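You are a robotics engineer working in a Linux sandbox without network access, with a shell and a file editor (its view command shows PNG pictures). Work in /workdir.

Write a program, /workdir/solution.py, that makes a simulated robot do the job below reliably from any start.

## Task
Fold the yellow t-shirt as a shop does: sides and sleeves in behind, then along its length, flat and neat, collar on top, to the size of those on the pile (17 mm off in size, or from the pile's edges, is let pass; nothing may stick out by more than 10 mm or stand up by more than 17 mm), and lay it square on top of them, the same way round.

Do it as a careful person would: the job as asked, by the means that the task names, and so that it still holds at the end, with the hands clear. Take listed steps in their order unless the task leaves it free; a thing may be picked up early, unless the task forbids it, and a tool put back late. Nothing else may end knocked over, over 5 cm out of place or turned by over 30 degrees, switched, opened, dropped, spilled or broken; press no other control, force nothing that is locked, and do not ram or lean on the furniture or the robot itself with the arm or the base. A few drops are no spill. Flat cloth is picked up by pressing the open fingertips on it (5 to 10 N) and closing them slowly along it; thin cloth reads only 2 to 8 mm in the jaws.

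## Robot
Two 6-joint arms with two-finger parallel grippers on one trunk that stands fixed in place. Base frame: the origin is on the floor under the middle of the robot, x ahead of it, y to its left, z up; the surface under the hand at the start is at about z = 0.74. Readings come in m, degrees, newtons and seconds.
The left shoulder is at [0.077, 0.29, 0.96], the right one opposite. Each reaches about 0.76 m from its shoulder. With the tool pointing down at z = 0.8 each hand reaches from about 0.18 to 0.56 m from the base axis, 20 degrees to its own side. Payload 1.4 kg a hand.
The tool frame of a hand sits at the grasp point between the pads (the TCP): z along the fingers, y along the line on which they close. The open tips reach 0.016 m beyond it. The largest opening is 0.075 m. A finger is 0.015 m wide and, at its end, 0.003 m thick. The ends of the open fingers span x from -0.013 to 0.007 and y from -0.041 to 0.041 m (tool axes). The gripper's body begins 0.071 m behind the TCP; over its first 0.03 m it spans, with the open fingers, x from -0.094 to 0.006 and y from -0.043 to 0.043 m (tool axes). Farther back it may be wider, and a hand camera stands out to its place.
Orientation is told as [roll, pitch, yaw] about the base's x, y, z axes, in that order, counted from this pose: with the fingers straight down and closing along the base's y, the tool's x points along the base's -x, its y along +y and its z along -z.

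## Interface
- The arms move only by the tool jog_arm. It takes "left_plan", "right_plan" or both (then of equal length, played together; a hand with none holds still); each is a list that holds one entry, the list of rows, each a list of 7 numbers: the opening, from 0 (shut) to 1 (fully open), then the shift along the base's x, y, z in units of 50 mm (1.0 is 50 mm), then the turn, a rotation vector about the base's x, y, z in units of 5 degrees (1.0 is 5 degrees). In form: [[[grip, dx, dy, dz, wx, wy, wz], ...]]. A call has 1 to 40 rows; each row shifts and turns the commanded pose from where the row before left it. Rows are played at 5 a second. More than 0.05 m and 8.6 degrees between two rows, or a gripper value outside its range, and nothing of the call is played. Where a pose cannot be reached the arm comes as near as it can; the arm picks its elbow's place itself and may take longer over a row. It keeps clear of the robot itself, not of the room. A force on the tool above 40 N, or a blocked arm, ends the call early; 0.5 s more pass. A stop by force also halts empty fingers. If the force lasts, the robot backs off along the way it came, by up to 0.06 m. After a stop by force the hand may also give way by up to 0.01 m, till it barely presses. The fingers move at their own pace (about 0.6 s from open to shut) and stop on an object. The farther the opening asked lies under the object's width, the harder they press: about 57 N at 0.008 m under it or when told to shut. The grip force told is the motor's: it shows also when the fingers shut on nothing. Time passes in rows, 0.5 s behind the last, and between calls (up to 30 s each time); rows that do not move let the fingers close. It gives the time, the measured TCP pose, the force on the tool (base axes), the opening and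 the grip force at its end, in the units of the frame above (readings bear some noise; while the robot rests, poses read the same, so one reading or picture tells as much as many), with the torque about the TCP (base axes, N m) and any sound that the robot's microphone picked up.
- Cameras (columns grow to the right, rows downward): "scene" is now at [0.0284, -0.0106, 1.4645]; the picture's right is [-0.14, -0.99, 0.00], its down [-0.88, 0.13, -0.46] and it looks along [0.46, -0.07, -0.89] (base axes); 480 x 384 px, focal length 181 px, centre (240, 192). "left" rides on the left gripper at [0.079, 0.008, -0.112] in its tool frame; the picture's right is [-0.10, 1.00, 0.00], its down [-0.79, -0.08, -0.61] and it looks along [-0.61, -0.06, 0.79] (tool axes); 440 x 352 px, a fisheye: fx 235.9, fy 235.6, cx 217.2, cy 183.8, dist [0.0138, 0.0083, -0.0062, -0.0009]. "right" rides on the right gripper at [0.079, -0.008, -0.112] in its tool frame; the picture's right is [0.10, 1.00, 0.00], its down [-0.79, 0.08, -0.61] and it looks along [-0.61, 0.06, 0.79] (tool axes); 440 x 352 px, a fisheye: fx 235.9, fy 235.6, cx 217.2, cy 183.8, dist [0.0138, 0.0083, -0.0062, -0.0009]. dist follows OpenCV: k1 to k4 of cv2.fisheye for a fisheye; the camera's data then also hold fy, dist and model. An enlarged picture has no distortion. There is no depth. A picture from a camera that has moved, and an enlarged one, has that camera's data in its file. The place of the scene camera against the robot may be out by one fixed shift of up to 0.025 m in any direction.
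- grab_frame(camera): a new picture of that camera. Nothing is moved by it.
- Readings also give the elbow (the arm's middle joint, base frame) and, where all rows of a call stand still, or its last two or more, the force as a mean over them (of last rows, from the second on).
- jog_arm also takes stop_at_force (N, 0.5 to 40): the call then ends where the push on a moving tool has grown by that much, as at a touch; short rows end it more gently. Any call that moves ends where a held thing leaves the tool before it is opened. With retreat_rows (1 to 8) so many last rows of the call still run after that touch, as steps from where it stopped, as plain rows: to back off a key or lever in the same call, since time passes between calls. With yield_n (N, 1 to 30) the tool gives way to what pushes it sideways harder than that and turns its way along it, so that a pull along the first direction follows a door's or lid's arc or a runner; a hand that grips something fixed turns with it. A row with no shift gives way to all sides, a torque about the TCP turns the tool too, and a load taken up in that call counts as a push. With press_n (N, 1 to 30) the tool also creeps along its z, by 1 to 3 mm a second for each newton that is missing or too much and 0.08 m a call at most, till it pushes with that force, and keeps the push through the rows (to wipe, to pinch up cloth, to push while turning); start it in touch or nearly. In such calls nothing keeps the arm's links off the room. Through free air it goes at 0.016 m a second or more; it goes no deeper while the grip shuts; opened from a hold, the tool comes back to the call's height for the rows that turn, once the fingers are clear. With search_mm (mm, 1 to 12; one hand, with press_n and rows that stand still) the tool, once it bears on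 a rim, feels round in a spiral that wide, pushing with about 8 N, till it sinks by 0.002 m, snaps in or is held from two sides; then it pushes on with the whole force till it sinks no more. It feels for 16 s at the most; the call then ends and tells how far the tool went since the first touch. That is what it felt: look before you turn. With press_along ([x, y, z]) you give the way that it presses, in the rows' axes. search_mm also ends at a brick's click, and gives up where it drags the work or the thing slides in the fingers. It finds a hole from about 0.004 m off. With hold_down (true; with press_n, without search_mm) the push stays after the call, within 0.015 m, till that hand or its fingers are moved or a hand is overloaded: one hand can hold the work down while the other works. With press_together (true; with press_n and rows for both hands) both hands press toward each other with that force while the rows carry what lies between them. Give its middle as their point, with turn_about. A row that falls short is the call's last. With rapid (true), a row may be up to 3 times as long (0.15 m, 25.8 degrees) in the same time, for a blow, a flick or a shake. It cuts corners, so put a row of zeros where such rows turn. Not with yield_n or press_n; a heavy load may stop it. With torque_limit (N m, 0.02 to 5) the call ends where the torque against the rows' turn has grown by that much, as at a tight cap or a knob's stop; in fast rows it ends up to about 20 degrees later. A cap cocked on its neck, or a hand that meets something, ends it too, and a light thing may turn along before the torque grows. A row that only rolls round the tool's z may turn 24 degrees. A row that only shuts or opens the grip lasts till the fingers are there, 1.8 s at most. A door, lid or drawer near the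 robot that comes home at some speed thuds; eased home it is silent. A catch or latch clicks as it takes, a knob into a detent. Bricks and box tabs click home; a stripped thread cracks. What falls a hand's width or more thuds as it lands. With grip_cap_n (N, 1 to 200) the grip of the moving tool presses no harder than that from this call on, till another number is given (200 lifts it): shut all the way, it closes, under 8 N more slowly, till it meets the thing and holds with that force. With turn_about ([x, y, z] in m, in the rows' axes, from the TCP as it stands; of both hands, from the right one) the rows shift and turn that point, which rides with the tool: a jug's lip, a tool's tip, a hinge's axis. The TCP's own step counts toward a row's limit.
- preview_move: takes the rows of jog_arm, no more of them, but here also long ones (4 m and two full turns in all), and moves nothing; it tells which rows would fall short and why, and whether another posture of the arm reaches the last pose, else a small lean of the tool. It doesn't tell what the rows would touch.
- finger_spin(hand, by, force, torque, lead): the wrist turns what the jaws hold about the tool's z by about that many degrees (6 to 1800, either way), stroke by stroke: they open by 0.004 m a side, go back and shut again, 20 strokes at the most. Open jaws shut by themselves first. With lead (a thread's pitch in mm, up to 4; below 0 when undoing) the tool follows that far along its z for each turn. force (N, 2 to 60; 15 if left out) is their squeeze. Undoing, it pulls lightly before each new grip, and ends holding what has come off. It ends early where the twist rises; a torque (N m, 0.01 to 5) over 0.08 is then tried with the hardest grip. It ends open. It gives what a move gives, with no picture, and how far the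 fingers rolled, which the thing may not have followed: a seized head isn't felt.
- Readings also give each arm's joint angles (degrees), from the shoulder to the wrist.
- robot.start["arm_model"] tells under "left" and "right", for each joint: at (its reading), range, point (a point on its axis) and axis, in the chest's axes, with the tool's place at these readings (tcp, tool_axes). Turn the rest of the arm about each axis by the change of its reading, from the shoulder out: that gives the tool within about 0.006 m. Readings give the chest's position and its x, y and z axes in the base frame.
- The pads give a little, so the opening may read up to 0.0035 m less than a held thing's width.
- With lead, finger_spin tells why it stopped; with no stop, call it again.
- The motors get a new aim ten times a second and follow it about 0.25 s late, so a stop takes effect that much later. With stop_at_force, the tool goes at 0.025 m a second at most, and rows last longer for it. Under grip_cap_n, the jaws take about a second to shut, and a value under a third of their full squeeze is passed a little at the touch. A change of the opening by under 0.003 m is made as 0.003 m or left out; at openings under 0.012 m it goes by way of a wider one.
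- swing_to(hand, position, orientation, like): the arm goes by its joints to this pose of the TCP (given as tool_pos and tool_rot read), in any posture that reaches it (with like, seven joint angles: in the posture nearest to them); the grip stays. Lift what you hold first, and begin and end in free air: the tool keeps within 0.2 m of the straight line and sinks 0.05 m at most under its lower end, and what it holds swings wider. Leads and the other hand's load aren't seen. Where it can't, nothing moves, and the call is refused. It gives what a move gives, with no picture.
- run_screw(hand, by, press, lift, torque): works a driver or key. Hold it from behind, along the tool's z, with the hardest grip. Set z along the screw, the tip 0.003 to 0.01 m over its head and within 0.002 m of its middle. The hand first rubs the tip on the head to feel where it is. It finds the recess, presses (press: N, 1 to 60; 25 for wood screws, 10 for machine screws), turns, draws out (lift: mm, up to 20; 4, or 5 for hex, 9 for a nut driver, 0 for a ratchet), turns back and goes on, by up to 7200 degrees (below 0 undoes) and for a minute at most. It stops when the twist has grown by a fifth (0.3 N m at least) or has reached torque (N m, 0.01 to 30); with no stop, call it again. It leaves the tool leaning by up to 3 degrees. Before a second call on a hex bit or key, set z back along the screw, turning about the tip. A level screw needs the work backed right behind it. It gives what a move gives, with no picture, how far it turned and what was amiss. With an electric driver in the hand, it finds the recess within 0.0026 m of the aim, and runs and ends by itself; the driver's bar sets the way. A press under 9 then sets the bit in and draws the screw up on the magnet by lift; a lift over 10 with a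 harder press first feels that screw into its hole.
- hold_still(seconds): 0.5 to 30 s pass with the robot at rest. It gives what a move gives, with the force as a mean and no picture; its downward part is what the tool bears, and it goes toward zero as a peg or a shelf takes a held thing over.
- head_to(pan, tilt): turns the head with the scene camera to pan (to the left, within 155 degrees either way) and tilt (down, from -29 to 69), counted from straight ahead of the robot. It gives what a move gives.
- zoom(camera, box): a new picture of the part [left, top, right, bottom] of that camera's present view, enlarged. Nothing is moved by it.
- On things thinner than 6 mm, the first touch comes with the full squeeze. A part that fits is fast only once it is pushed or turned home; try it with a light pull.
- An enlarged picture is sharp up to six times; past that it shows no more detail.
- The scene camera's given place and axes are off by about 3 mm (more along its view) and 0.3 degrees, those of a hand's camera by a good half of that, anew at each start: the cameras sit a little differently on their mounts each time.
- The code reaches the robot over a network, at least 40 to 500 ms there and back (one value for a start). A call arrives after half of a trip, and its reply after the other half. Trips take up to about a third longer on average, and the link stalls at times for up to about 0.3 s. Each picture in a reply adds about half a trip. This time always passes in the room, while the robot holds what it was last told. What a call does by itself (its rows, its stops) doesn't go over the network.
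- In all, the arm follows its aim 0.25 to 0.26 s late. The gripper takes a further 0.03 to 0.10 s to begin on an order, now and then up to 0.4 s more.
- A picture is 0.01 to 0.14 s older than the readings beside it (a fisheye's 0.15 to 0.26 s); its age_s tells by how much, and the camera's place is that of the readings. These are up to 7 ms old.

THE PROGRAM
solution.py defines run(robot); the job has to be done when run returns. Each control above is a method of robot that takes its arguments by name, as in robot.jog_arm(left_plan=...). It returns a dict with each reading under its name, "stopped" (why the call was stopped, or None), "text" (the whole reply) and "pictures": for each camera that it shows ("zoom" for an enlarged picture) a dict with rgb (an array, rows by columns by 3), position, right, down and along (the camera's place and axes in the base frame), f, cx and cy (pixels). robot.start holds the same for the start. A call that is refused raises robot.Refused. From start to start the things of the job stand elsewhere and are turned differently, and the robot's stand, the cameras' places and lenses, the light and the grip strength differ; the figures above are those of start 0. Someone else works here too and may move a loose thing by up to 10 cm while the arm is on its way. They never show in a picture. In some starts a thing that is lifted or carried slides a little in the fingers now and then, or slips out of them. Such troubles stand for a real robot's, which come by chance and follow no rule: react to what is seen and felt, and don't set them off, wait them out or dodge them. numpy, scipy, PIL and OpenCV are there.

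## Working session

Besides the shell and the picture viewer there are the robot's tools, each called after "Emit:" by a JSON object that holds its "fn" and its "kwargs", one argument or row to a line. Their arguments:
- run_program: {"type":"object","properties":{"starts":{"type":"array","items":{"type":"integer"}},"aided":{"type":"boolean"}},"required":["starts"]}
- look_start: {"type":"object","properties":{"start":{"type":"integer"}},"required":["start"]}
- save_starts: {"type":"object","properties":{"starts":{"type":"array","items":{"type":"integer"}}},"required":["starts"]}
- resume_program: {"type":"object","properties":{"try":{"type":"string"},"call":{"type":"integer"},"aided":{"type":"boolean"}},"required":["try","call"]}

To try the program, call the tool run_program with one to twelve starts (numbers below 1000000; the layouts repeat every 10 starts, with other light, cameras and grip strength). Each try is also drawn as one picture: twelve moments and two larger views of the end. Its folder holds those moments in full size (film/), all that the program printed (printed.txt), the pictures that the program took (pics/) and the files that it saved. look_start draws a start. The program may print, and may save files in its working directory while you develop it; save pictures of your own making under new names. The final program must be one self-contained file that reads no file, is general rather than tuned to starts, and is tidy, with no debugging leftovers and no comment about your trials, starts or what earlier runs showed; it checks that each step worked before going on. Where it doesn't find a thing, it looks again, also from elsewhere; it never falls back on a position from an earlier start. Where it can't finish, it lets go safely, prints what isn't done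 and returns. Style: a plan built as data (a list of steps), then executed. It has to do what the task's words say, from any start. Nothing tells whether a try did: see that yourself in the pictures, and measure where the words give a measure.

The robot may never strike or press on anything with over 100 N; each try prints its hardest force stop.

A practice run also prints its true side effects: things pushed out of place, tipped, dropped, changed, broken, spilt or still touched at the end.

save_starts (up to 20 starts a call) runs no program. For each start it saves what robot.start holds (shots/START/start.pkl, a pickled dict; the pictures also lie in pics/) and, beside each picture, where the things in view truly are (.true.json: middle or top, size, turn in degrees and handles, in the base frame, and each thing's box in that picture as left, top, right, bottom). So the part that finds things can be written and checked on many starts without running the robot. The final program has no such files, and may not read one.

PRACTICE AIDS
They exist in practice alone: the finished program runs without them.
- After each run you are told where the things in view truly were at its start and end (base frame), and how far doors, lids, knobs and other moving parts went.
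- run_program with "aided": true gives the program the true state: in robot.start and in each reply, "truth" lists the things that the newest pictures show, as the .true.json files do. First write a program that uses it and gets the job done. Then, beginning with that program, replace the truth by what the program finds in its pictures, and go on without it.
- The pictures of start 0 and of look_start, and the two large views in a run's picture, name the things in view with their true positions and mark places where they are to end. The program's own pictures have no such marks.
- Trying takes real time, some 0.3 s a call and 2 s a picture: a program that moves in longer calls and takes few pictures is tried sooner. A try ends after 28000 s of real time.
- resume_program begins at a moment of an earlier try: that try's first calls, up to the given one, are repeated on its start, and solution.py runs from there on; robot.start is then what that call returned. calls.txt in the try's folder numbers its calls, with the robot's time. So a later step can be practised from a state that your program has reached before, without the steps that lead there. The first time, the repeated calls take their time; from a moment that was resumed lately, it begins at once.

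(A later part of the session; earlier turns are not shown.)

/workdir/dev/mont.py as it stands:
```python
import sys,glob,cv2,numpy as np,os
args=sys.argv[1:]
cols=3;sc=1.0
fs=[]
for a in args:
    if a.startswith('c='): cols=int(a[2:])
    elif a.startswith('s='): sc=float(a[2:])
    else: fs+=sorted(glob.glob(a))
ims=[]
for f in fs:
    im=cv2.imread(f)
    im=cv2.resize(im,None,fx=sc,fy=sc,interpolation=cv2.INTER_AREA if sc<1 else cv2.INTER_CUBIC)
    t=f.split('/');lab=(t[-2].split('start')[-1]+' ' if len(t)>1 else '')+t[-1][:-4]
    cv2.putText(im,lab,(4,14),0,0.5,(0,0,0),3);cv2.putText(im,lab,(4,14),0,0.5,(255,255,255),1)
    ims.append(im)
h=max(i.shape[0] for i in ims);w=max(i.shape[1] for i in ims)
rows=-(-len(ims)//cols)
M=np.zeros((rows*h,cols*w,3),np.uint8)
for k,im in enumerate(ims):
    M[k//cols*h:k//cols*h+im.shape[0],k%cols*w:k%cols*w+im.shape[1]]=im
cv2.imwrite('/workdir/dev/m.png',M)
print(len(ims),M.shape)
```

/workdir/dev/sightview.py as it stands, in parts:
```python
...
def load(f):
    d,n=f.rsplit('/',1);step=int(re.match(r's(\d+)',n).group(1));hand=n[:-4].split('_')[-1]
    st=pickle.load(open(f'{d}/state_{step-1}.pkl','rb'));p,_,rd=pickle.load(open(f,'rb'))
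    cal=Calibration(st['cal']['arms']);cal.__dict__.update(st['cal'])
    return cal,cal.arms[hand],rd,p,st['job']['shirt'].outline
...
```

```bash
cd /workdir; for n in $(seq 1040 1051); do echo "=== $n (v$((n%3)) odd$((n%2)))"; grep -E "^TRUTH|FAULT|PRINT|STOP|IGNORED" runs/034_start$n/log.txt | cut -c1-260; done
```

```text
=== 1040 (v2 odd0)
TRUTH 5 hemspread=58 neck-hem lateral=-14 along=-424 sides=[182. 420. 183. 422.] top=0.77 
   51 pinch      t=110 w=582 l p=[275  82 744] o=[-88  34   7] err=[-25.4   0.6   4.2] F=[-0.8  0.6  0.1] op=51.8 gf=0 STOP=stopped in row 7 (left hand): the force on the tool passed its limit at 40 N (the readings are from after the stop); the commanded pose 
   51 pinch      t=110 w=582 r p=[278 -52 744] o=[92 34 -7] err=[-28.5  -2.    4. ] F=[ 0.4 -1.7  0.8] op=52.2 gf=0 STOP=stopped in row 7 (left hand): the force on the tool passed its limit at 40 N (the readings are from after the stop); the commanded pose is 
PRINT While trying to fold the shoulders over to the hem: a move ended early (stopped in row 7 (left hand): the force on the tool passed its limit at 40 N (the readings are from after the stop); the commanded pose is now the measured one).
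TRUTH 7 hemspread=61 neck-hem lateral=-23 along=-14 sides=[213. 179. 203. 186.] top=0.779 
TRUTH 8 hemspread=62 neck-hem lateral=-22 along=-16 sides=[213. 177. 202. 186.] top=0.777 
TRUTH 10 hemspread=70 neck-hem lateral=-26 along=-28 sides=[219. 179. 209. 188.] top=0.823 green=[379. -63.] h=9 blue=[13, 9] yellow=[-2, -3] box=[[-93, 89], [-100, -90], [108, -111], [125, 76]] hem=[[115, 11], [111, -59]] neck=[87, 3] top=0.823
TRUTH 11 hemspread=71 neck-hem lateral=-26 along=-27 sides=[219. 179. 208. 189.] top=0.823 green=[ 475. -424.] h=17 blue=[13, 8] yellow=[-2, -4] box=[[-94, 87], [-99, -92], [108, -111], [125, 77]] hem=[[115, 12], [112, -59]] neck=[88, 3] top=0.823
=== 1041 (v0 odd1)
TRUTH 5 hemspread=52 neck-hem lateral=60 along=-418 sides=[187. 420. 174. 422.] top=0.771 
TRUTH 7 hemspread=42 neck-hem lateral=-9 along=-15 sides=[211. 178. 205. 176.] top=0.776 
TRUTH 8 hemspread=41 neck-hem lateral=-9 along=-17 sides=[210. 178. 202. 175.] top=0.775 
TRUTH 10 hemspread=44 neck-hem lateral=-3 along=-29 sides=[217. 174. 217. 173.] top=0.824 green=[381. -68.] h=9 blue=[18, 9] yellow=[-1, 6] box=[[-97, 86], [-92, -88], [124, -72], [120, 100]] hem=[[120, 36], [113, -8]] neck=[88, 21] top=0.824
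TRUTH 11 hemspread=44 neck-hem lateral=-3 along=-29 sides=[219. 175. 216. 173.] top=0.824 green=[ 418. -358.] h=9 blue=[16, 10] yellow=[-2, 5] box=[[-100, 85], [-91, -90], [124, -71], [118, 102]] hem=[[118, 37], [112, -7]] neck=[86, 22] top=0.824
=== 1042 (v1 odd0)
TRUTH 5 hemspread=62 neck-hem lateral=59 along=-419 sides=[183. 424. 176. 422.] top=0.769 
   58 pinch      t=136 w=616 l p=[276  67 744] o=[-104   34    7] err=[-25.1   7.8   4. ] F=[0.3 0.2 0.3] op=52.0 gf=0 STOP=stopped in row 7 (right hand): the force on the tool passed its limit at 40 N (the readings are from after the stop); the commanded pose
   58 pinch      t=136 w=616 r p=[273 -60 744] o=[106  34  -7] err=[-26.9 -10.9   2.2] F=[ 0.  -0.5  0.8] op=52.0 gf=0 STOP=stopped in row 7 (right hand): the force on the tool passed its limit at 40 N (the readings are from after the stop); the commanded pose
PRINT While trying to fold the shoulders over to the hem: a move ended early (stopped in row 7 (right hand): the force on the tool passed its limit at 40 N (the readings are from after the stop); the commanded pose is now the measured one).
TRUTH 7 hemspread=63 neck-hem lateral=3 along=-10 sides=[212. 187. 195. 181.] top=0.781 
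TRUTH 8 hemspread=64 neck-hem lateral=2 along=-11 sides=[210. 187. 195. 183.] top=0.78 
TRUTH 10 hemspread=65 neck-hem lateral=1 along=-23 sides=[220. 183. 209. 182.] top=0.827 green=[371. -68.] h=11 blue=[16, 10] yellow=[1, 3] box=[[-98, 89], [-86, -93], [122, -85], [122, 98]] hem=[[121, 46], [111, -19]] neck=[94, 15] top=0.827
TRUTH 11 hemspread=64 neck-hem lateral=1 along=-22 sides=[219. 183. 208. 182.] top=0.827 green=[ 482. -437.] h=16 blue=[15, 9] yellow=[1, 3] box=[[-97, 88], [-85, -94], [122, -85], [122, 97]] hem=[[121, 45], [111, -18]] neck=[94, 16] top=0.827
=== 1043 (v2 odd1)
TRUTH 5 hemspread=46 neck-hem lateral=-26 along=-419 sides=[184. 419. 170. 423.] top=0.768 
TRUTH 7 hemspread=42 neck-hem lateral=-20 along=-5 sides=[200. 179. 213. 175.] top=0.783 
TRUTH 8 hemspread=43 neck-hem lateral=-20 along=-6 sides=[199. 178. 212. 176.] top=0.783 
FAULT the pile does not stand where it should
=== 1044 (v0 odd0)
TRUTH 5 hemspread=45 neck-hem lateral=-50 along=-423 sides=[173. 425. 168. 428.] top=0.767 
TRUTH 7 hemspread=38 neck-hem lateral=-24 along=-21 sides=[209. 174. 208. 174.] top=0.78 
TRUTH 8 hemspread=38 neck-hem lateral=-24 along=-20 sides=[207. 174. 209. 175.] top=0.778 
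IGNORED the shirt does not lie square on the pile
IGNORED the shirt does not lie square on the pile
TRUTH 10 hemspread=44 neck-hem lateral=-33 along=-28 sides=[222. 169. 218. 176.] top=0.827 green=[394. -69.] h=17 blue=[12, 8] yellow=[-2, 7] box=[[-107, 80], [-86, -88], [131, -70], [113, 104]] hem=[[116, 26], [124, -17]] neck=[86, 31] top=0.827
TRUTH 11 hemspread=44 neck-hem lateral=-34 along=-29 sides=[168. 218. 176. 222.] top=0.827 green=[ 449. -398.] h=-13 blue=[10, 2] yellow=[-2, 8] box=[[-87, -86], [130, -71], [115, 103], [-106, 81]] hem=[[116, 25], [124, -19]] neck=[86, 31] top=0.827
=== 1045 (v1 odd1)
TRUTH 5 hemspread=36 neck-hem lateral=135 along=-396 sides=[184. 423. 168. 421.] top=0.772 
TRUTH 7 hemspread=42 neck-hem lateral=-4 along=-1 sides=[187. 202. 170. 201.] top=0.777 
TRUTH 8 hemspread=43 neck-hem lateral=-3 along=-2 sides=[200. 187. 200. 173.] top=0.775 
TRUTH 10 hemspread=42 neck-hem lateral=-0 along=-10 sides=[210. 186. 210. 168.] top=0.825 green=[366. -65.] h=12 blue=[22, 10] yellow=[15, 1] box=[[-80, 95], [-82, -91], [128, -80], [130, 88]] hem=[[125, 22], [118, -19]] neck=[111, 4] top=0.825
TRUTH 11 hemspread=42 neck-hem lateral=0 along=-10 sides=[211. 185. 210. 168.] top=0.825 green=[ 411. -379.] h=2 blue=[20, 4] yellow=[15, -3] box=[[-79, 92], [-82, -93], [127, -83], [132, 84]] hem=[[126, 19], [117, -22]] neck=[112, 0] top=0.825
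=== 1046 (v2 odd0)
TRUTH 5 hemspread=42 neck-hem lateral=-20 along=-420 sides=[174. 427. 160. 420.] top=0.771 
TRUTH 7 hemspread=30 neck-hem lateral=-6 along=-3 sides=[202. 177. 205. 165.] top=0.784 
TRUTH 8 hemspread=32 neck-hem lateral=-8 along=-3 sides=[201. 176. 205. 166.] top=0.783 
FAULT the pile does not stand where it should
=== 1047 (v0 odd1)
TRUTH 5 hemspread=50 neck-hem lateral=-44 along=-422 sides=[182. 421. 172. 423.] top=0.769 
TRUTH 7 hemspread=47 neck-hem lateral=-26 along=-21 sides=[219. 176. 214. 176.] top=0.779 
TRUTH 8 hemspread=47 neck-hem lateral=-25 along=-21 sides=[215. 174. 212. 178.] top=0.779 
   96 push_pile  t=191 w=850 r p=[ 522 -110  843] o=[-50  -6   0] err=[ -0.7 -11.8 -93.3] F=[ 3.3  1.  -1.1] op=60.3 gf=0 STOP=stopped in row 11 (right hand): the force on the tool passed its limit at 40 N (the readings are from after the stop); the commanded 
PRINT While trying to push the pile in front of the shirt: a move ended early (stopped in row 11 (right hand): the force on the tool passed its limit at 40 N (the readings are from after the stop); the commanded pose is now the measured one).
FAULT the pile does not stand where it should
=== 1048 (v1 odd0)
TRUTH 5 hemspread=59 neck-hem lateral=59 along=-420 sides=[174. 421. 180. 428.] top=0.773 
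PRINT While trying to fold the shoulders over to the hem: a move ended early (out of reach).
FAULT (raised) a move ended early (out of reach)
=== 1049 (v2 odd1)
TRUTH 5 hemspread=36 neck-hem lateral=51 along=-419 sides=[183. 425. 164. 422.] top=0.767 
TRUTH 7 hemspread=36 neck-hem lateral=-5 along=-13 sides=[184. 208. 163. 209.] top=0.782 
TRUTH 8 hemspread=35 neck-hem lateral=-5 along=-14 sides=[212. 176. 204. 164.] top=0.779 
TRUTH 10 hemspread=39 neck-hem lateral=-5 along=-24 sides=[218. 174. 209. 168.] top=0.827 green=[384. -68.] h=9 blue=[19, 9] yellow=[9, 0] box=[[-86, 82], [-84, -92], [125, -88], [132, 80]] hem=[[128, 14], [123, -24]] neck=[102, 3] top=0.827
TRUTH 11 hemspread=40 neck-hem lateral=-5 along=-24 sides=[218. 175. 209. 166.] top=0.827 green=[ 495. -446.] h=28 blue=[13, 2] yellow=[9, 0] box=[[-87, 82], [-84, -92], [124, -85], [131, 81]] hem=[[127, 16], [122, -24]] neck=[102, 4] top=0.827
=== 1050 (v0 odd0)
TRUTH 5 hemspread=40 neck-hem lateral=-5 along=-422 sides=[182. 418. 174. 423.] top=0.769 
TRUTH 7 hemspread=51 neck-hem lateral=-9 along=-22 sides=[215. 176. 206. 177.] top=0.782 
TRUTH 8 hemspread=51 neck-hem lateral=-9 along=-21 sides=[213. 176. 207. 178.] top=0.781 
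TRUTH 10 hemspread=58 neck-hem lateral=-11 along=-29 sides=[217. 177. 222. 177.] top=0.824 green=[380. -64.] h=11 blue=[17, 10] yellow=[3, 0] box=[[-90, 89], [-95, -89], [127, -91], [127, 86]] hem=[[123, 20], [126, -38]] neck=[95, 1] top=0.824
  115 push_pile  t=212 w=1017 r p=[ 430 -287  843] o=[105 -10   0] err=[-24.9 133.  -94.8] F=[-1.  -1.1  0.7] op=59.9 gf=0 STOP=stopped in row 12 (right hand): the force on the tool passed its limit at 40 N (the readings are from after the stop); the commanded
PRINT While trying to push the pile back into its place: a move ended early (stopped in row 12 (right hand): the force on the tool passed its limit at 40 N (the readings are from after the stop); the commanded pose is now the measured one).
TRUTH 11 hemspread=58 neck-hem lateral=-12 along=-29 sides=[217. 178. 221. 177.] top=0.824 green=[ 466. -424.] h=15 blue=[17, 9] yellow=[3, 0] box=[[-89, 89], [-94, -89], [127, -91], [128, 86]] hem=[[124, 19], [126, -38]] neck=[96, 1] top=0.824
=== 1051 (v1 odd1)
IGNORED the left side is folded askew
IGNORED the left side is folded askew
TRUTH 5 hemspread=33 neck-hem lateral=393 along=-144 sides=[180. 421. 154. 428.] top=0.774 
TRUTH 7 hemspread=36 neck-hem lateral=25 along=-6 sides=[217. 166. 207. 167.] top=0.778 
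TRUTH 8 hemspread=36 neck-hem lateral=25 along=-7 sides=[215. 166. 205. 168.] top=0.779 
TRUTH 10 hemspread=36 neck-hem lateral=34 along=-12 sides=[219. 176. 215. 167.] top=0.825 green=[386. -65.] h=9 blue=[13, 9] yellow=[-10, -1] box=[[-98, 86], [-99, -90], [115, -78], [121, 89]] hem=[[121, 34], [97, 6]] neck=[78, 2] top=0.825
TRUTH 11 hemspread=37 neck-hem lateral=34 along=-11 sides=[225. 169. 215. 167.] top=0.825 green=[ 428. -363.] h=13 blue=[14, 10] yellow=[-9, -1] box=[[-104, 78], [-98, -90], [117, -76], [121, 91]] hem=[[121, 36], [97, 7]] neck=[79, 2] top=0.825
```

```bash
cd /workdir; python dev/fitview.py 'runs/034_start10*/state_7.pkl' c=4 s=1.4 w=.3 h=.32 m=0
```

```text
(1803, 2400, 3)
```

View /workdir/dev/m.png

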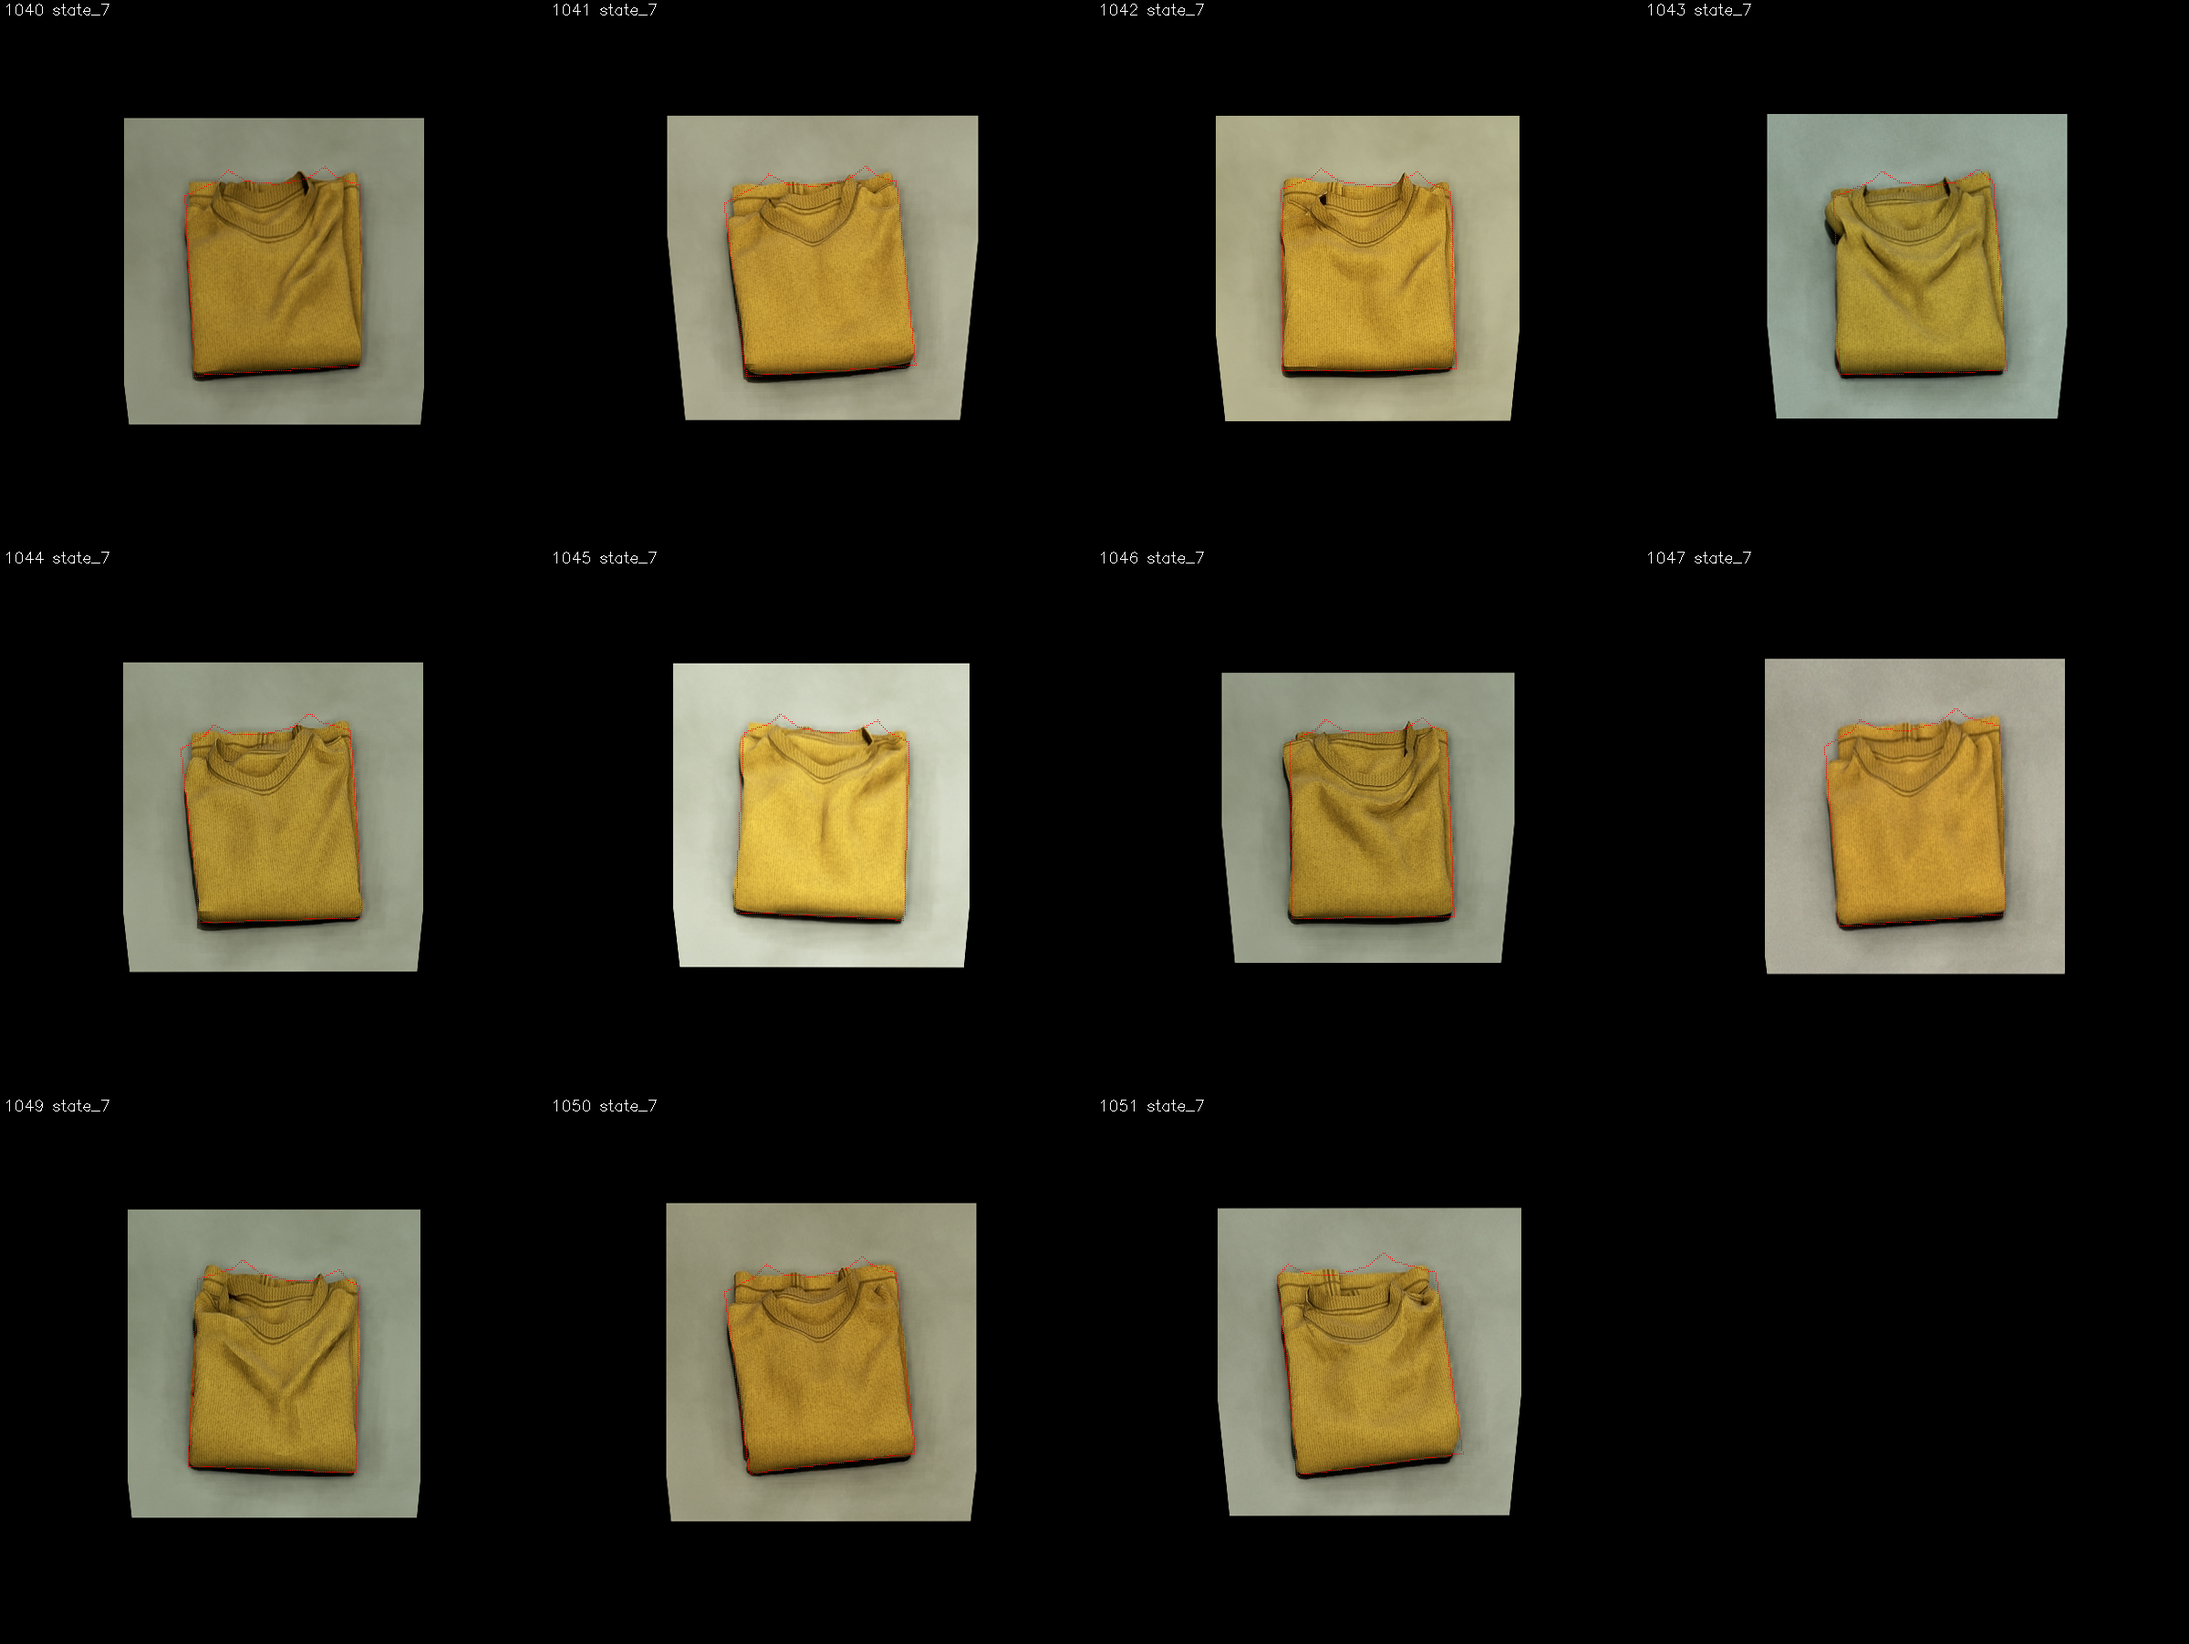

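```bash
cd /workdir; python dev/fitview.py c=4 s=1.5 w=.3 h=.33 m=0 'runs/034_start10*/state_10.pkl'
```

```text
(992, 1800, 3)
```

View /workdir/dev/m.png

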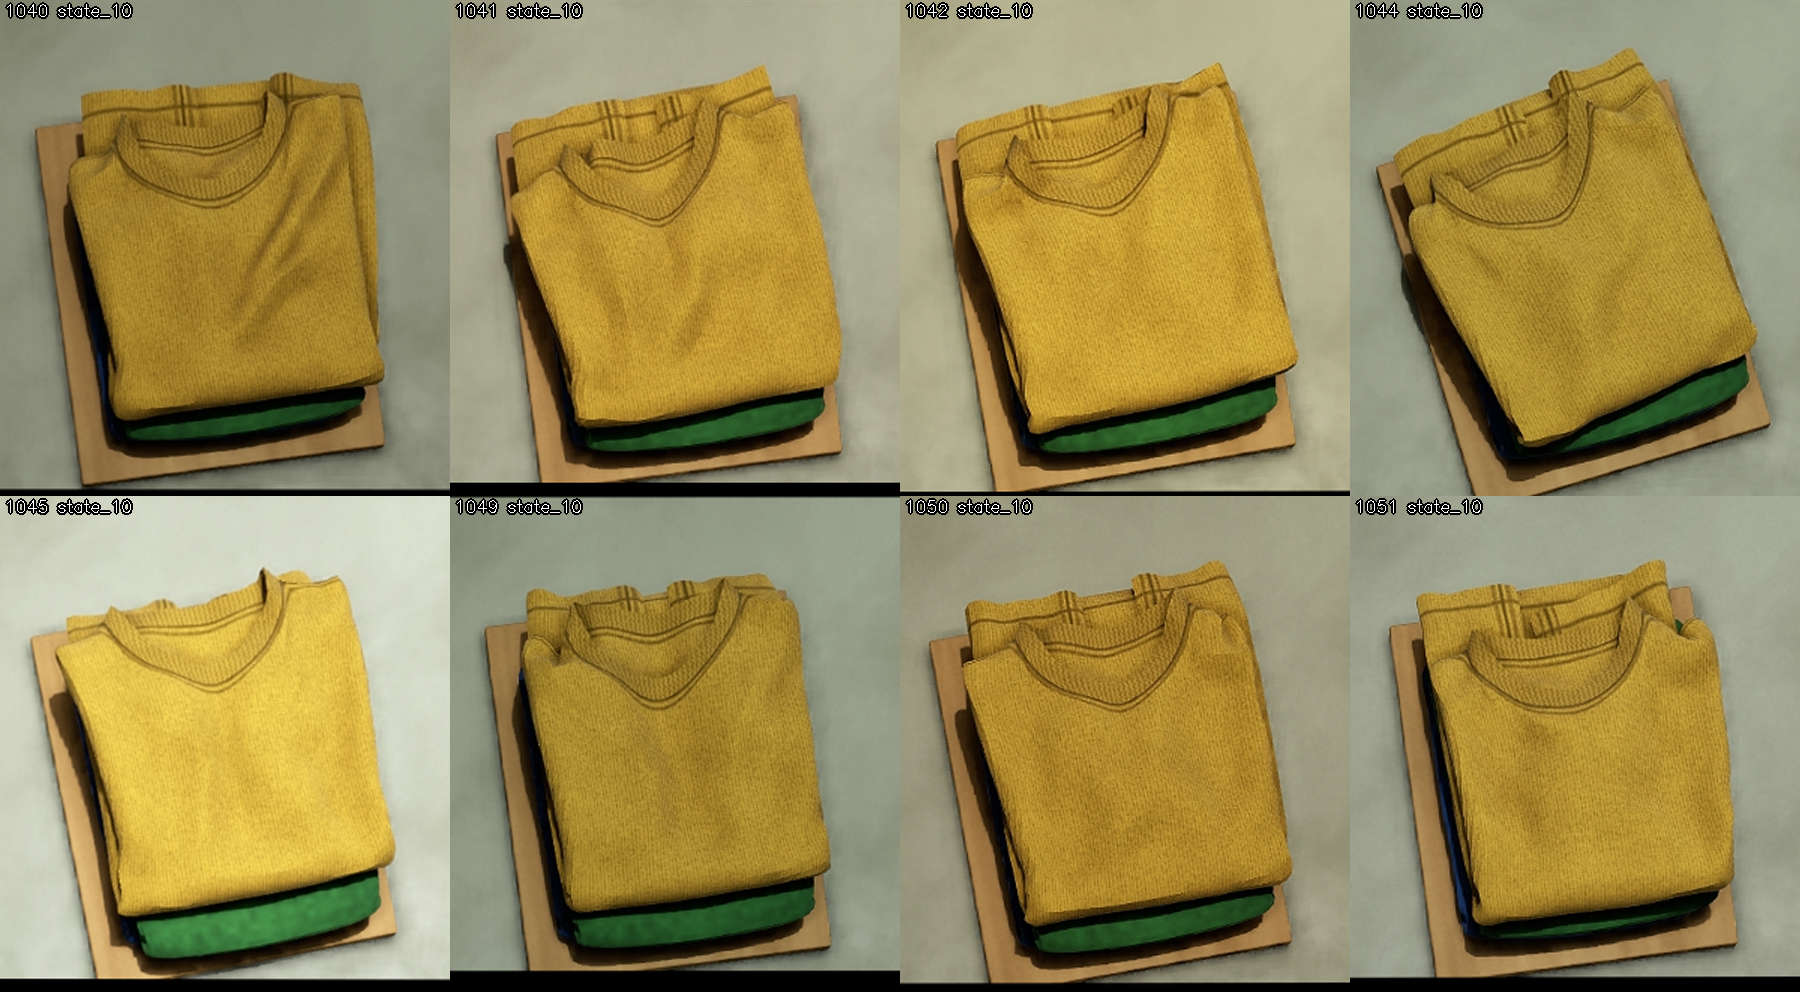

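```bash
cd /workdir; python - <<'E'
import pickle,glob,json
p,t,r=pickle.load(open(sorted(glob.glob('runs/034_start1041/s11_*_zoom.pkl'))[-1],'rb'))
for x in t: print(json.dumps(x))
print()
p,t,r=pickle.load(open(sorted(glob.glob('runs/034_start1041/s0_*_zoom.pkl'))[-1],'rb'))
for x in t: print(json.dumps(x))
E
cat runs/034_start1041/printed.txt; cat start0/pics/000_scene.true.json 2>/dev/null | head -50; ls runs/034_start1041/film
```

```text
{"name": "yellow t-shirt", "centre": [0.415, -0.353, 0.803], "corners": [[0.306, -0.29, 0.808], [0.342, -0.461, 0.803], [0.552, -0.409, 0.802], [0.519, -0.239, 0.784]], "top_z": 0.824, "own_corners": [[0.529, -0.303, 0.797], [0.53, -0.347, 0.803], [0.436, -0.38, 0.801], [0.407, -0.32, 0.8]], "lies_open": 0.29, "neck": [0.5, -0.323, 0.797]}
{"name": "folded green t-shirt", "centre": [0.418, -0.358, 0.78], "size": [0.189, 0.229, 0.021], "yaw": -81.0, "tilt": 0, "foot_top_z": [0.77, 0.791]}
{"name": "folded blue t-shirt", "centre": [0.432, -0.346, 0.759], "size": [0.189, 0.229, 0.021], "yaw": -83.0, "tilt": 0, "foot_top_z": [0.747, 0.771]}
{"name": "linen board", "centre": [0.426, -0.353, 0.744], "size": [0.22, 0.26, 0.009], "yaw": -82.0, "tilt": 0, "foot_top_z": [0.74, 0.749]}

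{"name": "yellow t-shirt", "centre": [0.525, 0.045, 0.742], "corners": [[0.255, -0.048, 0.742], [0.563, -0.229, 0.743], [0.707, 0.254, 0.743], [0.351, 0.271, 0.742]], "top_z": 0.749, "own_corners": [[0.255, -0.048, 0.742], [0.351, 0.271, 0.742], [0.707, 0.254, 0.743], [0.563, -0.229, 0.743]], "lies_open": 1.0, "neck": [0.719, -0.013, 0.742]}
{"name": "folded green t-shirt", "centre": [0.436, -0.369, 0.78], "size": [0.189, 0.229, 0.021], "yaw": -77.0, "tilt": 0, "foot_top_z": [0.77, 0.791]}
{"name": "folded blue t-shirt", "centre": [0.446, -0.356, 0.759], "size": [0.189, 0.229, 0.021], "yaw": -79.0, "tilt": 0, "foot_top_z": [0.747, 0.771]}
{"name": "linen board", "centre": [0.44, -0.363, 0.744], "size": [0.22, 0.26, 0.009], "yaw": -78.0, "tilt": 0, "foot_top_z": [0.74, 0.749]}
00_0s.png
01_15s.png
02_40s.png
03_62s.png
04_88s.png
05_112s.png
06_140s.png
07_163s.png
08_193s.png
09_211s.png
10_257s.png
11_276s.png
```

View /workdir/runs/034_start1041/film.png

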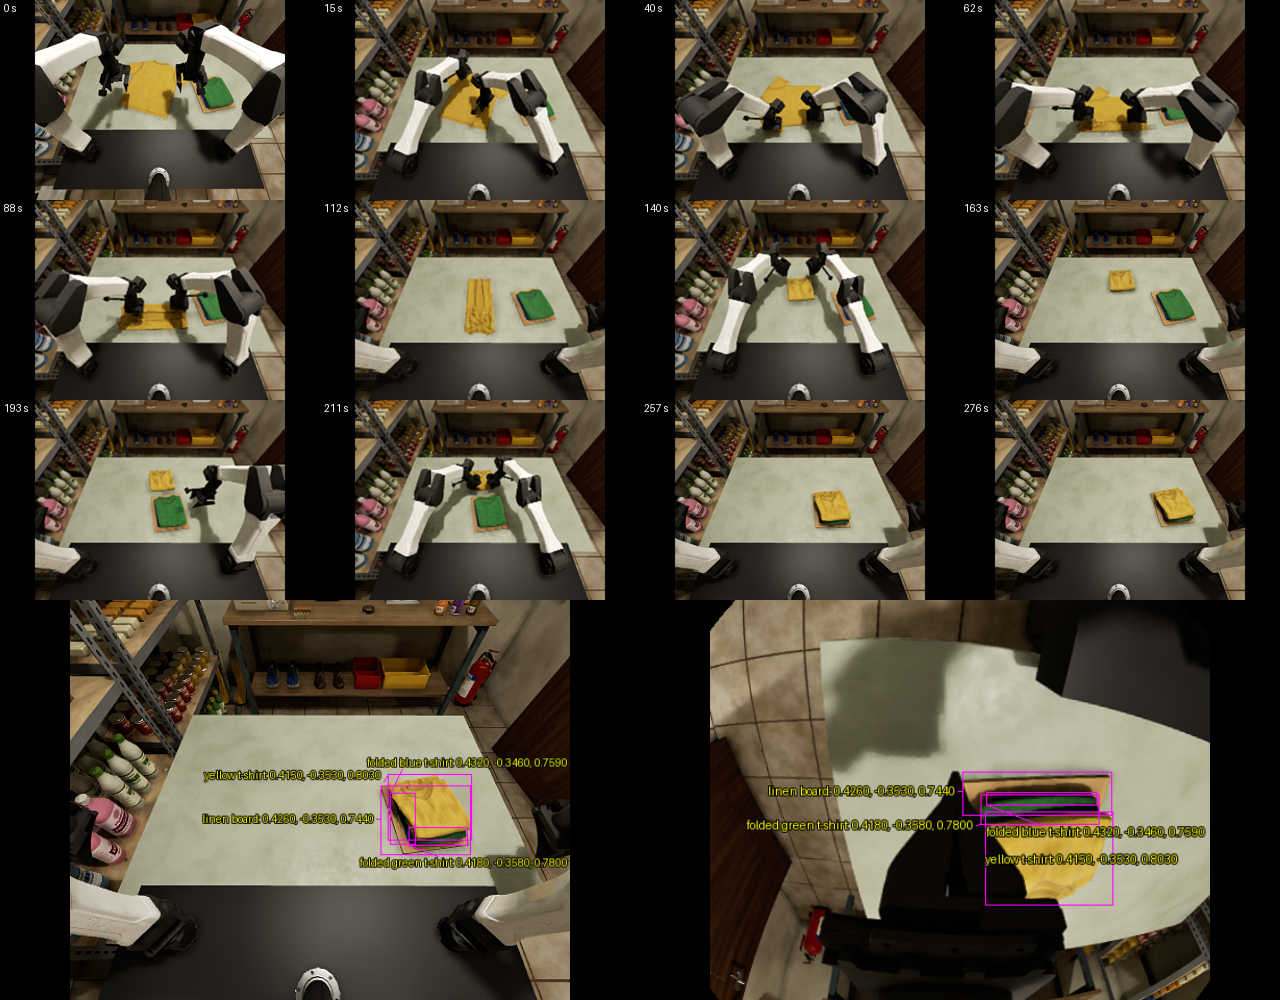

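```bash
cd /workdir; python dev/mont.py c=4 s=1.1 'runs/034_start104[014]/s10z*.png' 'runs/034_start1050/s10z*.png' 'runs/034_start1041/s11_*right.png' 'runs/034_start1044/s11_*right.png'
```

```text
8 (774, 1936, 3)
```

View /workdir/dev/m.png

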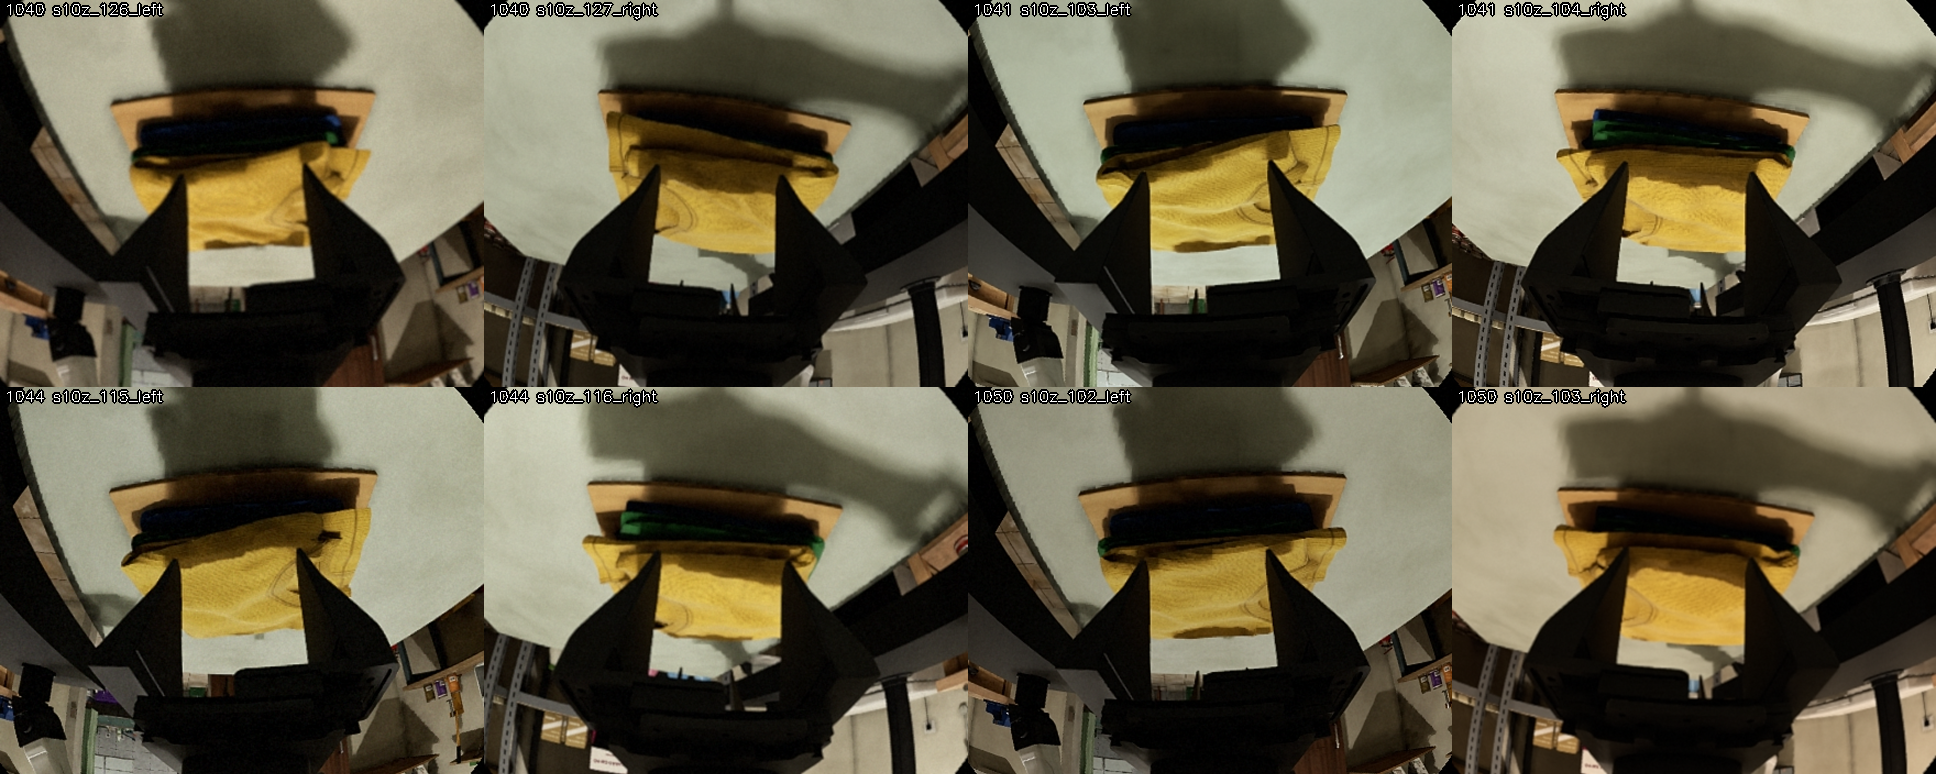

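```bash
cd /workdir; python dev/mont.py c=4 s=.7 'runs/034_start1044/s10f*zoom.png' 'runs/034_start1044/s10l*zoom.png' 'runs/034_start1041/s10l*zoom.png' 'runs/034_start1050/s10l*zoom.png'; for n in 1043 1046 1047; do echo == $n; sed -n '/^## 9/,$p' runs/034_start$n/log.txt | cut -c1-170 | grep -v sight; done
```

```text
8 (538, 1344, 3)
== 1043
## 9 push the pile in front of the shirt
   69 pile m=[ 458.  -371.8] h=-12.6 ax=-12.0 left=[68.8 87.8] right=[85.8 94.6] end=[228.9 225. ] W=177 L=225 res=1.3 out=3.6 in=-9.4 top 0.783
   70 hover      t=150 w=807 r p=[ 462 -518  843] o=[-102  -10    0] err=[-1.2  1.3 -2.5] F=[ 0.9 -1.5  1.4] op=60.1 gf=0
   72 push_pile  t=158 w=818 r p=[ 532 -333  843] o=[-65 -10   0] err=[ 0.1 -4.1 -5.3] F=[-9.6  3.1 -2.1] op=60.1 gf=0
   75 pile m=[ 455.8 -233.6] h=17.2 ax=17.3 left=[75.5 87.8] right=[82.9 94.4] end=[230. 227.] W=177 L=223 res=1.4 out=3.1 in=-8.3 top 0.783
   77 pile m=[ 455.7 -233.6] h=17.3 ax=17.2 left=[76.4 87.4] right=[82.9 94.6] end=[230.2 227. ] W=177 L=223 res=1.4 out=3.2 in=-8.4 top 0.783
   78 hover      t=166 w=829 r p=[ 504 -367  843] o=[-73 -10   0] err=[ 4.2  1.  -1.6] F=[ 1.  -0.3  2.2] op=60.1 gf=0
   80 push_pile  t=173 w=839 r p=[ 458 -197  843] o=[-65 -10   0] err=[ 2.2  1.7 -1.9] F=[-0.4  1.  -4.2] op=60.1 gf=0
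   83 pile m=[398.3 -81.1] h=24.7 ax=25.1 left=[72.3 88.6] right=[83.6 93.9] end=[229. 228.] W=177 L=224 res=1.3 out=3.3 in=-7.9 top 0.783
   85 pile m=[398.3 -81.1] h=24.5 ax=25.1 left=[71.7 89.6] right=[83.4 93.2] end=[229.2 228.2] W=177 L=223 res=1.3 out=3.6 in=-7.9 top 0.783
   86 hover      t=182 w=851 r p=[ 508 -186  843] o=[-65 -10   0] err=[ 0.9  1.6 -2.4] F=[ 1.1 -0.3  1.8] op=60.1 gf=0
   88 push_pile  t=187 w=856 r p=[ 511 -167  843] o=[-60 -10   0] err=[ 1.2 -0.3 -5.2] F=[-7.  -1.1 -1.6] op=60.1 gf=0
   91 pile m=[398.5 -81. ] h=24.4 ax=25.1 left=[69.5 88.2] right=[85.8 94.6] end=[228. 228.] W=177 L=224 res=1.2 out=2.9 in=-7.8 top 0.783
   93 pile m=[398.4 -81.1] h=24.4 ax=25.0 left=[68.8 87.8] right=[86.1 95.1] end=[228.3 227.9] W=177 L=224 res=1.2 out=2.9 in=-7.9 top 0.783
   94 hover      t=196 w=868 r p=[ 522 -180  843] o=[-65 -10   0] err=[ 1.5  2.7 -6.5] F=[ 0.8 -0.5  1.2] op=59.8 gf=0
   96 push_pile  t=200 w=873 r p=[ 526 -157  843] o=[-59 -10   0] err=[ 2.  -2.  -9.2] F=[-9.4 -1.  -2.6] op=59.8 gf=0
   99 pile m=[398.3 -80.8] h=24.7 ax=25.2 left=[71.6 88.3] right=[84.6 94.3] end=[228.4 228.1] W=177 L=224 res=1.2 out=2.8 in=-7.7 top 0.783
FAULT the pile does not stand where it should
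== 1046
## 9 push the pile in front of the shirt
   70 pile m=[ 532.6 -401.6] h=-2.7 ax=-2.5 left=[74.  88.1] right=[83.1 94.5] end=[228.6 226.6] W=177 L=224 res=1.5 out=4.3 in=-9.0 top 0.783
   71 hover      t=136 w=817 r p=[ 561 -545  843] o=[-92  20   0] err=[ 1.  -6.6 -0.6] F=[-3.4  2.5  0.6] op=60.0 gf=0
   73 push_pile  t=143 w=831 r p=[ 592 -314  843] o=[-48   8   0] err=[ 3.  -2.7  0.7] F=[ 4.   0.8 -1.6] op=60.0 gf=0
   76 pile m=[ 485.6 -233.8] h=34.6 ax=34.8 left=[75.  86.8] right=[86.8 95.5] end=[229.1 228.3] W=178 L=223 res=1.4 out=3.2 in=-8.1 top 0.783
   78 pile m=[ 485.4 -233.9] h=34.6 ax=34.7 left=[76.6 87. ] right=[86.  94.8] end=[229.6 228.6] W=178 L=223 res=1.4 out=3.7 in=-8.1 top 0.783
   79 hover      t=150 w=841 r p=[ 560 -355  843] o=[-55  -2   0] err=[3.  0.5 0.6] F=[-8.6  2.   0.1] op=60.4 gf=0
   81 push_pile  t=156 w=851 r p=[ 443 -201  843] o=[-66 -10   0] err=[-1.7 -0.9  2. ] F=[ 5.1  0.2 -2.6] op=60.4 gf=0
   84 pile m=[395.7 -76.6] h=24.9 ax=25.7 left=[66.8 86.8] right=[88.5 96.1] end=[227.7 228.2] W=177 L=224 res=1.3 out=2.7 in=-7.7 top 0.783
   86 pile m=[395.8 -76.6] h=24.8 ax=25.7 left=[66.2 86.9] right=[89.2 95.8] end=[227.6 228.2] W=177 L=224 res=1.3 out=2.9 in=-8.1 top 0.783
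   87 hover      t=163 w=860 r p=[ 422 -222  843] o=[-64 -10   0] err=[-0.8  0.8 -2.2] F=[ 0.7 -0.5  2.6] op=60.4 gf=0
   89 push_pile  t=167 w=865 r p=[ 412 -214  843] o=[-67 -10   0] err=[ 0.7 -3.  -0.5] F=[ 6.1  1.4 -2.6] op=60.4 gf=0
   92 pile m=[395.9 -76.6] h=24.6 ax=25.7 left=[63.7 86. ] right=[91.6 97. ] end=[226.8 228.7] W=177 L=224 res=1.3 out=2.7 in=-7.5 top 0.783
   94 pile m=[395.7 -76.6] h=25.0 ax=25.8 left=[68.  87.5] right=[87.8 95.1] end=[227.5 228.2] W=177 L=224 res=1.3 out=3.0 in=-8.2 top 0.783
   95 hover      t=173 w=873 r p=[ 417 -224  843] o=[-64 -10   0] err=[-4.7 -2.2 -0.8] F=[ 0.3 -0.8  1.8] op=60.4 gf=0
   97 push_pile  t=177 w=878 r p=[ 406 -216  843] o=[-67 -10   0] err=[-0.9 -0.6  1.6] F=[-2.2  0.2 -4.1] op=60.4 gf=0
  100 pile m=[395.7 -76.7] h=25.3 ax=25.8 left=[71.4 89.2] right=[83.8 93.5] end=[229.4 227.4] W=177 L=224 res=1.3 out=3.0 in=-8.0 top 0.783
FAULT the pile does not stand where it should
== 1047
## 9 push the pile in front of the shirt
   69 pile m=[ 483.2 -428.6] h=-29.1 ax=-28.6 left=[69.9 88.8] right=[82.3 93. ] end=[226.9 223.6] W=176 L=227 res=1.1 out=3.1 in=-8.5 top 0.779
   70 hover      t=141 w=768 r p=[ 458 -577  843] o=[-119  -10    0] err=[-2.5 -2.8 -9.5] F=[-3.1  3.   0.4] op=59.8 gf=0
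   72 push_pile  t=149 w=783 r p=[ 592 -308  843] o=[-50  13   0] err=[-1.1 -4.  -5.7] F=[-4.7 -1.1 -3. ] op=59.8 gf=0
   75 pile m=[ 476.2 -225.3] h=24.1 ax=24.3 left=[75.9 88.5] right=[83.9 94.6] end=[230.2 226.7] W=178 L=224 res=1.3 out=3.0 in=-8.6 top 0.779
   77 pile m=[ 476.2 -225.4] h=24.2 ax=24.2 left=[76.1 87.8] right=[83.9 95.4] end=[229.4 227.6] W=178 L=224 res=1.3 out=3.2 in=-8.1 top 0.779
   78 hover      t=157 w=796 r p=[ 540 -352  843] o=[-66  -5   0] err=[ 1.2 -3.6 -4.5] F=[-7.5  1.4  0.8] op=60.3 gf=0
   80 push_pile  t=165 w=808 r p=[ 461 -160  843] o=[-56 -10   0] err=[-4.5 -0.4 -6.9] F=[-1.   0.7 -2.1] op=60.3 gf=0
   83 pile m=[385.6 -56.1] h=32.5 ax=33.2 left=[70.4 89.6] right=[85.7 93.6] end=[229.2 228.2] W=178 L=223 res=1.3 out=2.9 in=-7.9 top 0.779
   85 pile m=[385.6 -56.1] h=32.6 ax=33.2 left=[71.2 89.4] right=[84.8 93.9] end=[229.4 228. ] W=178 L=223 res=1.3 out=2.8 in=-7.9 top 0.779
   86 hover      t=174 w=820 r p=[ 522 -137  843] o=[-57 -10   0] err=[-0.4 -3.8 -8.1] F=[-7.2 -2.2  0. ] op=60.0 gf=0
   88 push_pile  t=178 w=832 r p=[ 522 -110  843] o=[-50  -6   0] err=[ 0.2 -5.2 -5.7] F=[-13.2  -3.1  -2.9] op=60.0 gf=0
   91 pile m=[385.6 -56. ] h=32.5 ax=33.2 left=[70.7 90.1] right=[85.3 93.1] end=[228.9 228.3] W=178 L=223 res=1.3 out=3.1 in=-7.8 top 0.779
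   93 pile m=[385.7 -56. ] h=32.6 ax=33.2 left=[69.9 88. ] right=[86.3 95.1] end=[229.6 227.2] W=178 L=224 res=1.3 out=2.7 in=-8.2 top 0.779
   94 hover      t=188 w=845 r p=[ 522 -136  843] o=[-57 -10   0] err=[ 0.5 -2.  -5.6] F=[-8.3 -1.4 -0.3] op=60.3 gf=0
   96 push_pile  t=191 w=850 r p=[ 522 -110  843] o=[-50  -6   0] err=[ -0.7 -11.8 -93.3] F=[ 3.3  1.  -1.1] op=60.3 gf=0 STOP=stopped in row 11 (right hand): the force o
      ['stopped in row 11 (right hand): the force on the tool passed its limit at 40 N (the readings are from after the stop); the commanded pose is now the measured one'
PRINT While trying to push the pile in front of the shirt: a move ended early (stopped in row 11 (right hand): the force on the tool passed its limit at 40 N (the reading
   97 clear_hand t=192 w=852 l p=[199 524 921] o=[-2 -3 -1] err=[-1.3 -0.9 -1.1] F=[-2.3 -1.6 -1.7] op=18.0 gf=0
   97 clear_hand t=192 w=852 r p=[ 522 -121  750] o=[-57  -8  -2] err=[-1.4 -0.3  0.9] F=[-5.3 -0.9  1.3] op=60.3 gf=0
  100 shirt m=[667.6  10.6] h=12.1 ax=10.8 left=[97.9 99.7] right=[70.8 92.1] end=[222.1 219.6] W=187 L=231 res=2.2 out=7.5 in=-14.6 top 0.779
  102 pile m=[385.6 -56. ] h=32.4 ax=33.2 left=[69.5 89.3] right=[86. 94.] end=[229.7 227.6] W=178 L=223 res=1.3 out=2.7 in=-8.2 top 0.779
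FAULT the pile does not stand where it should
```

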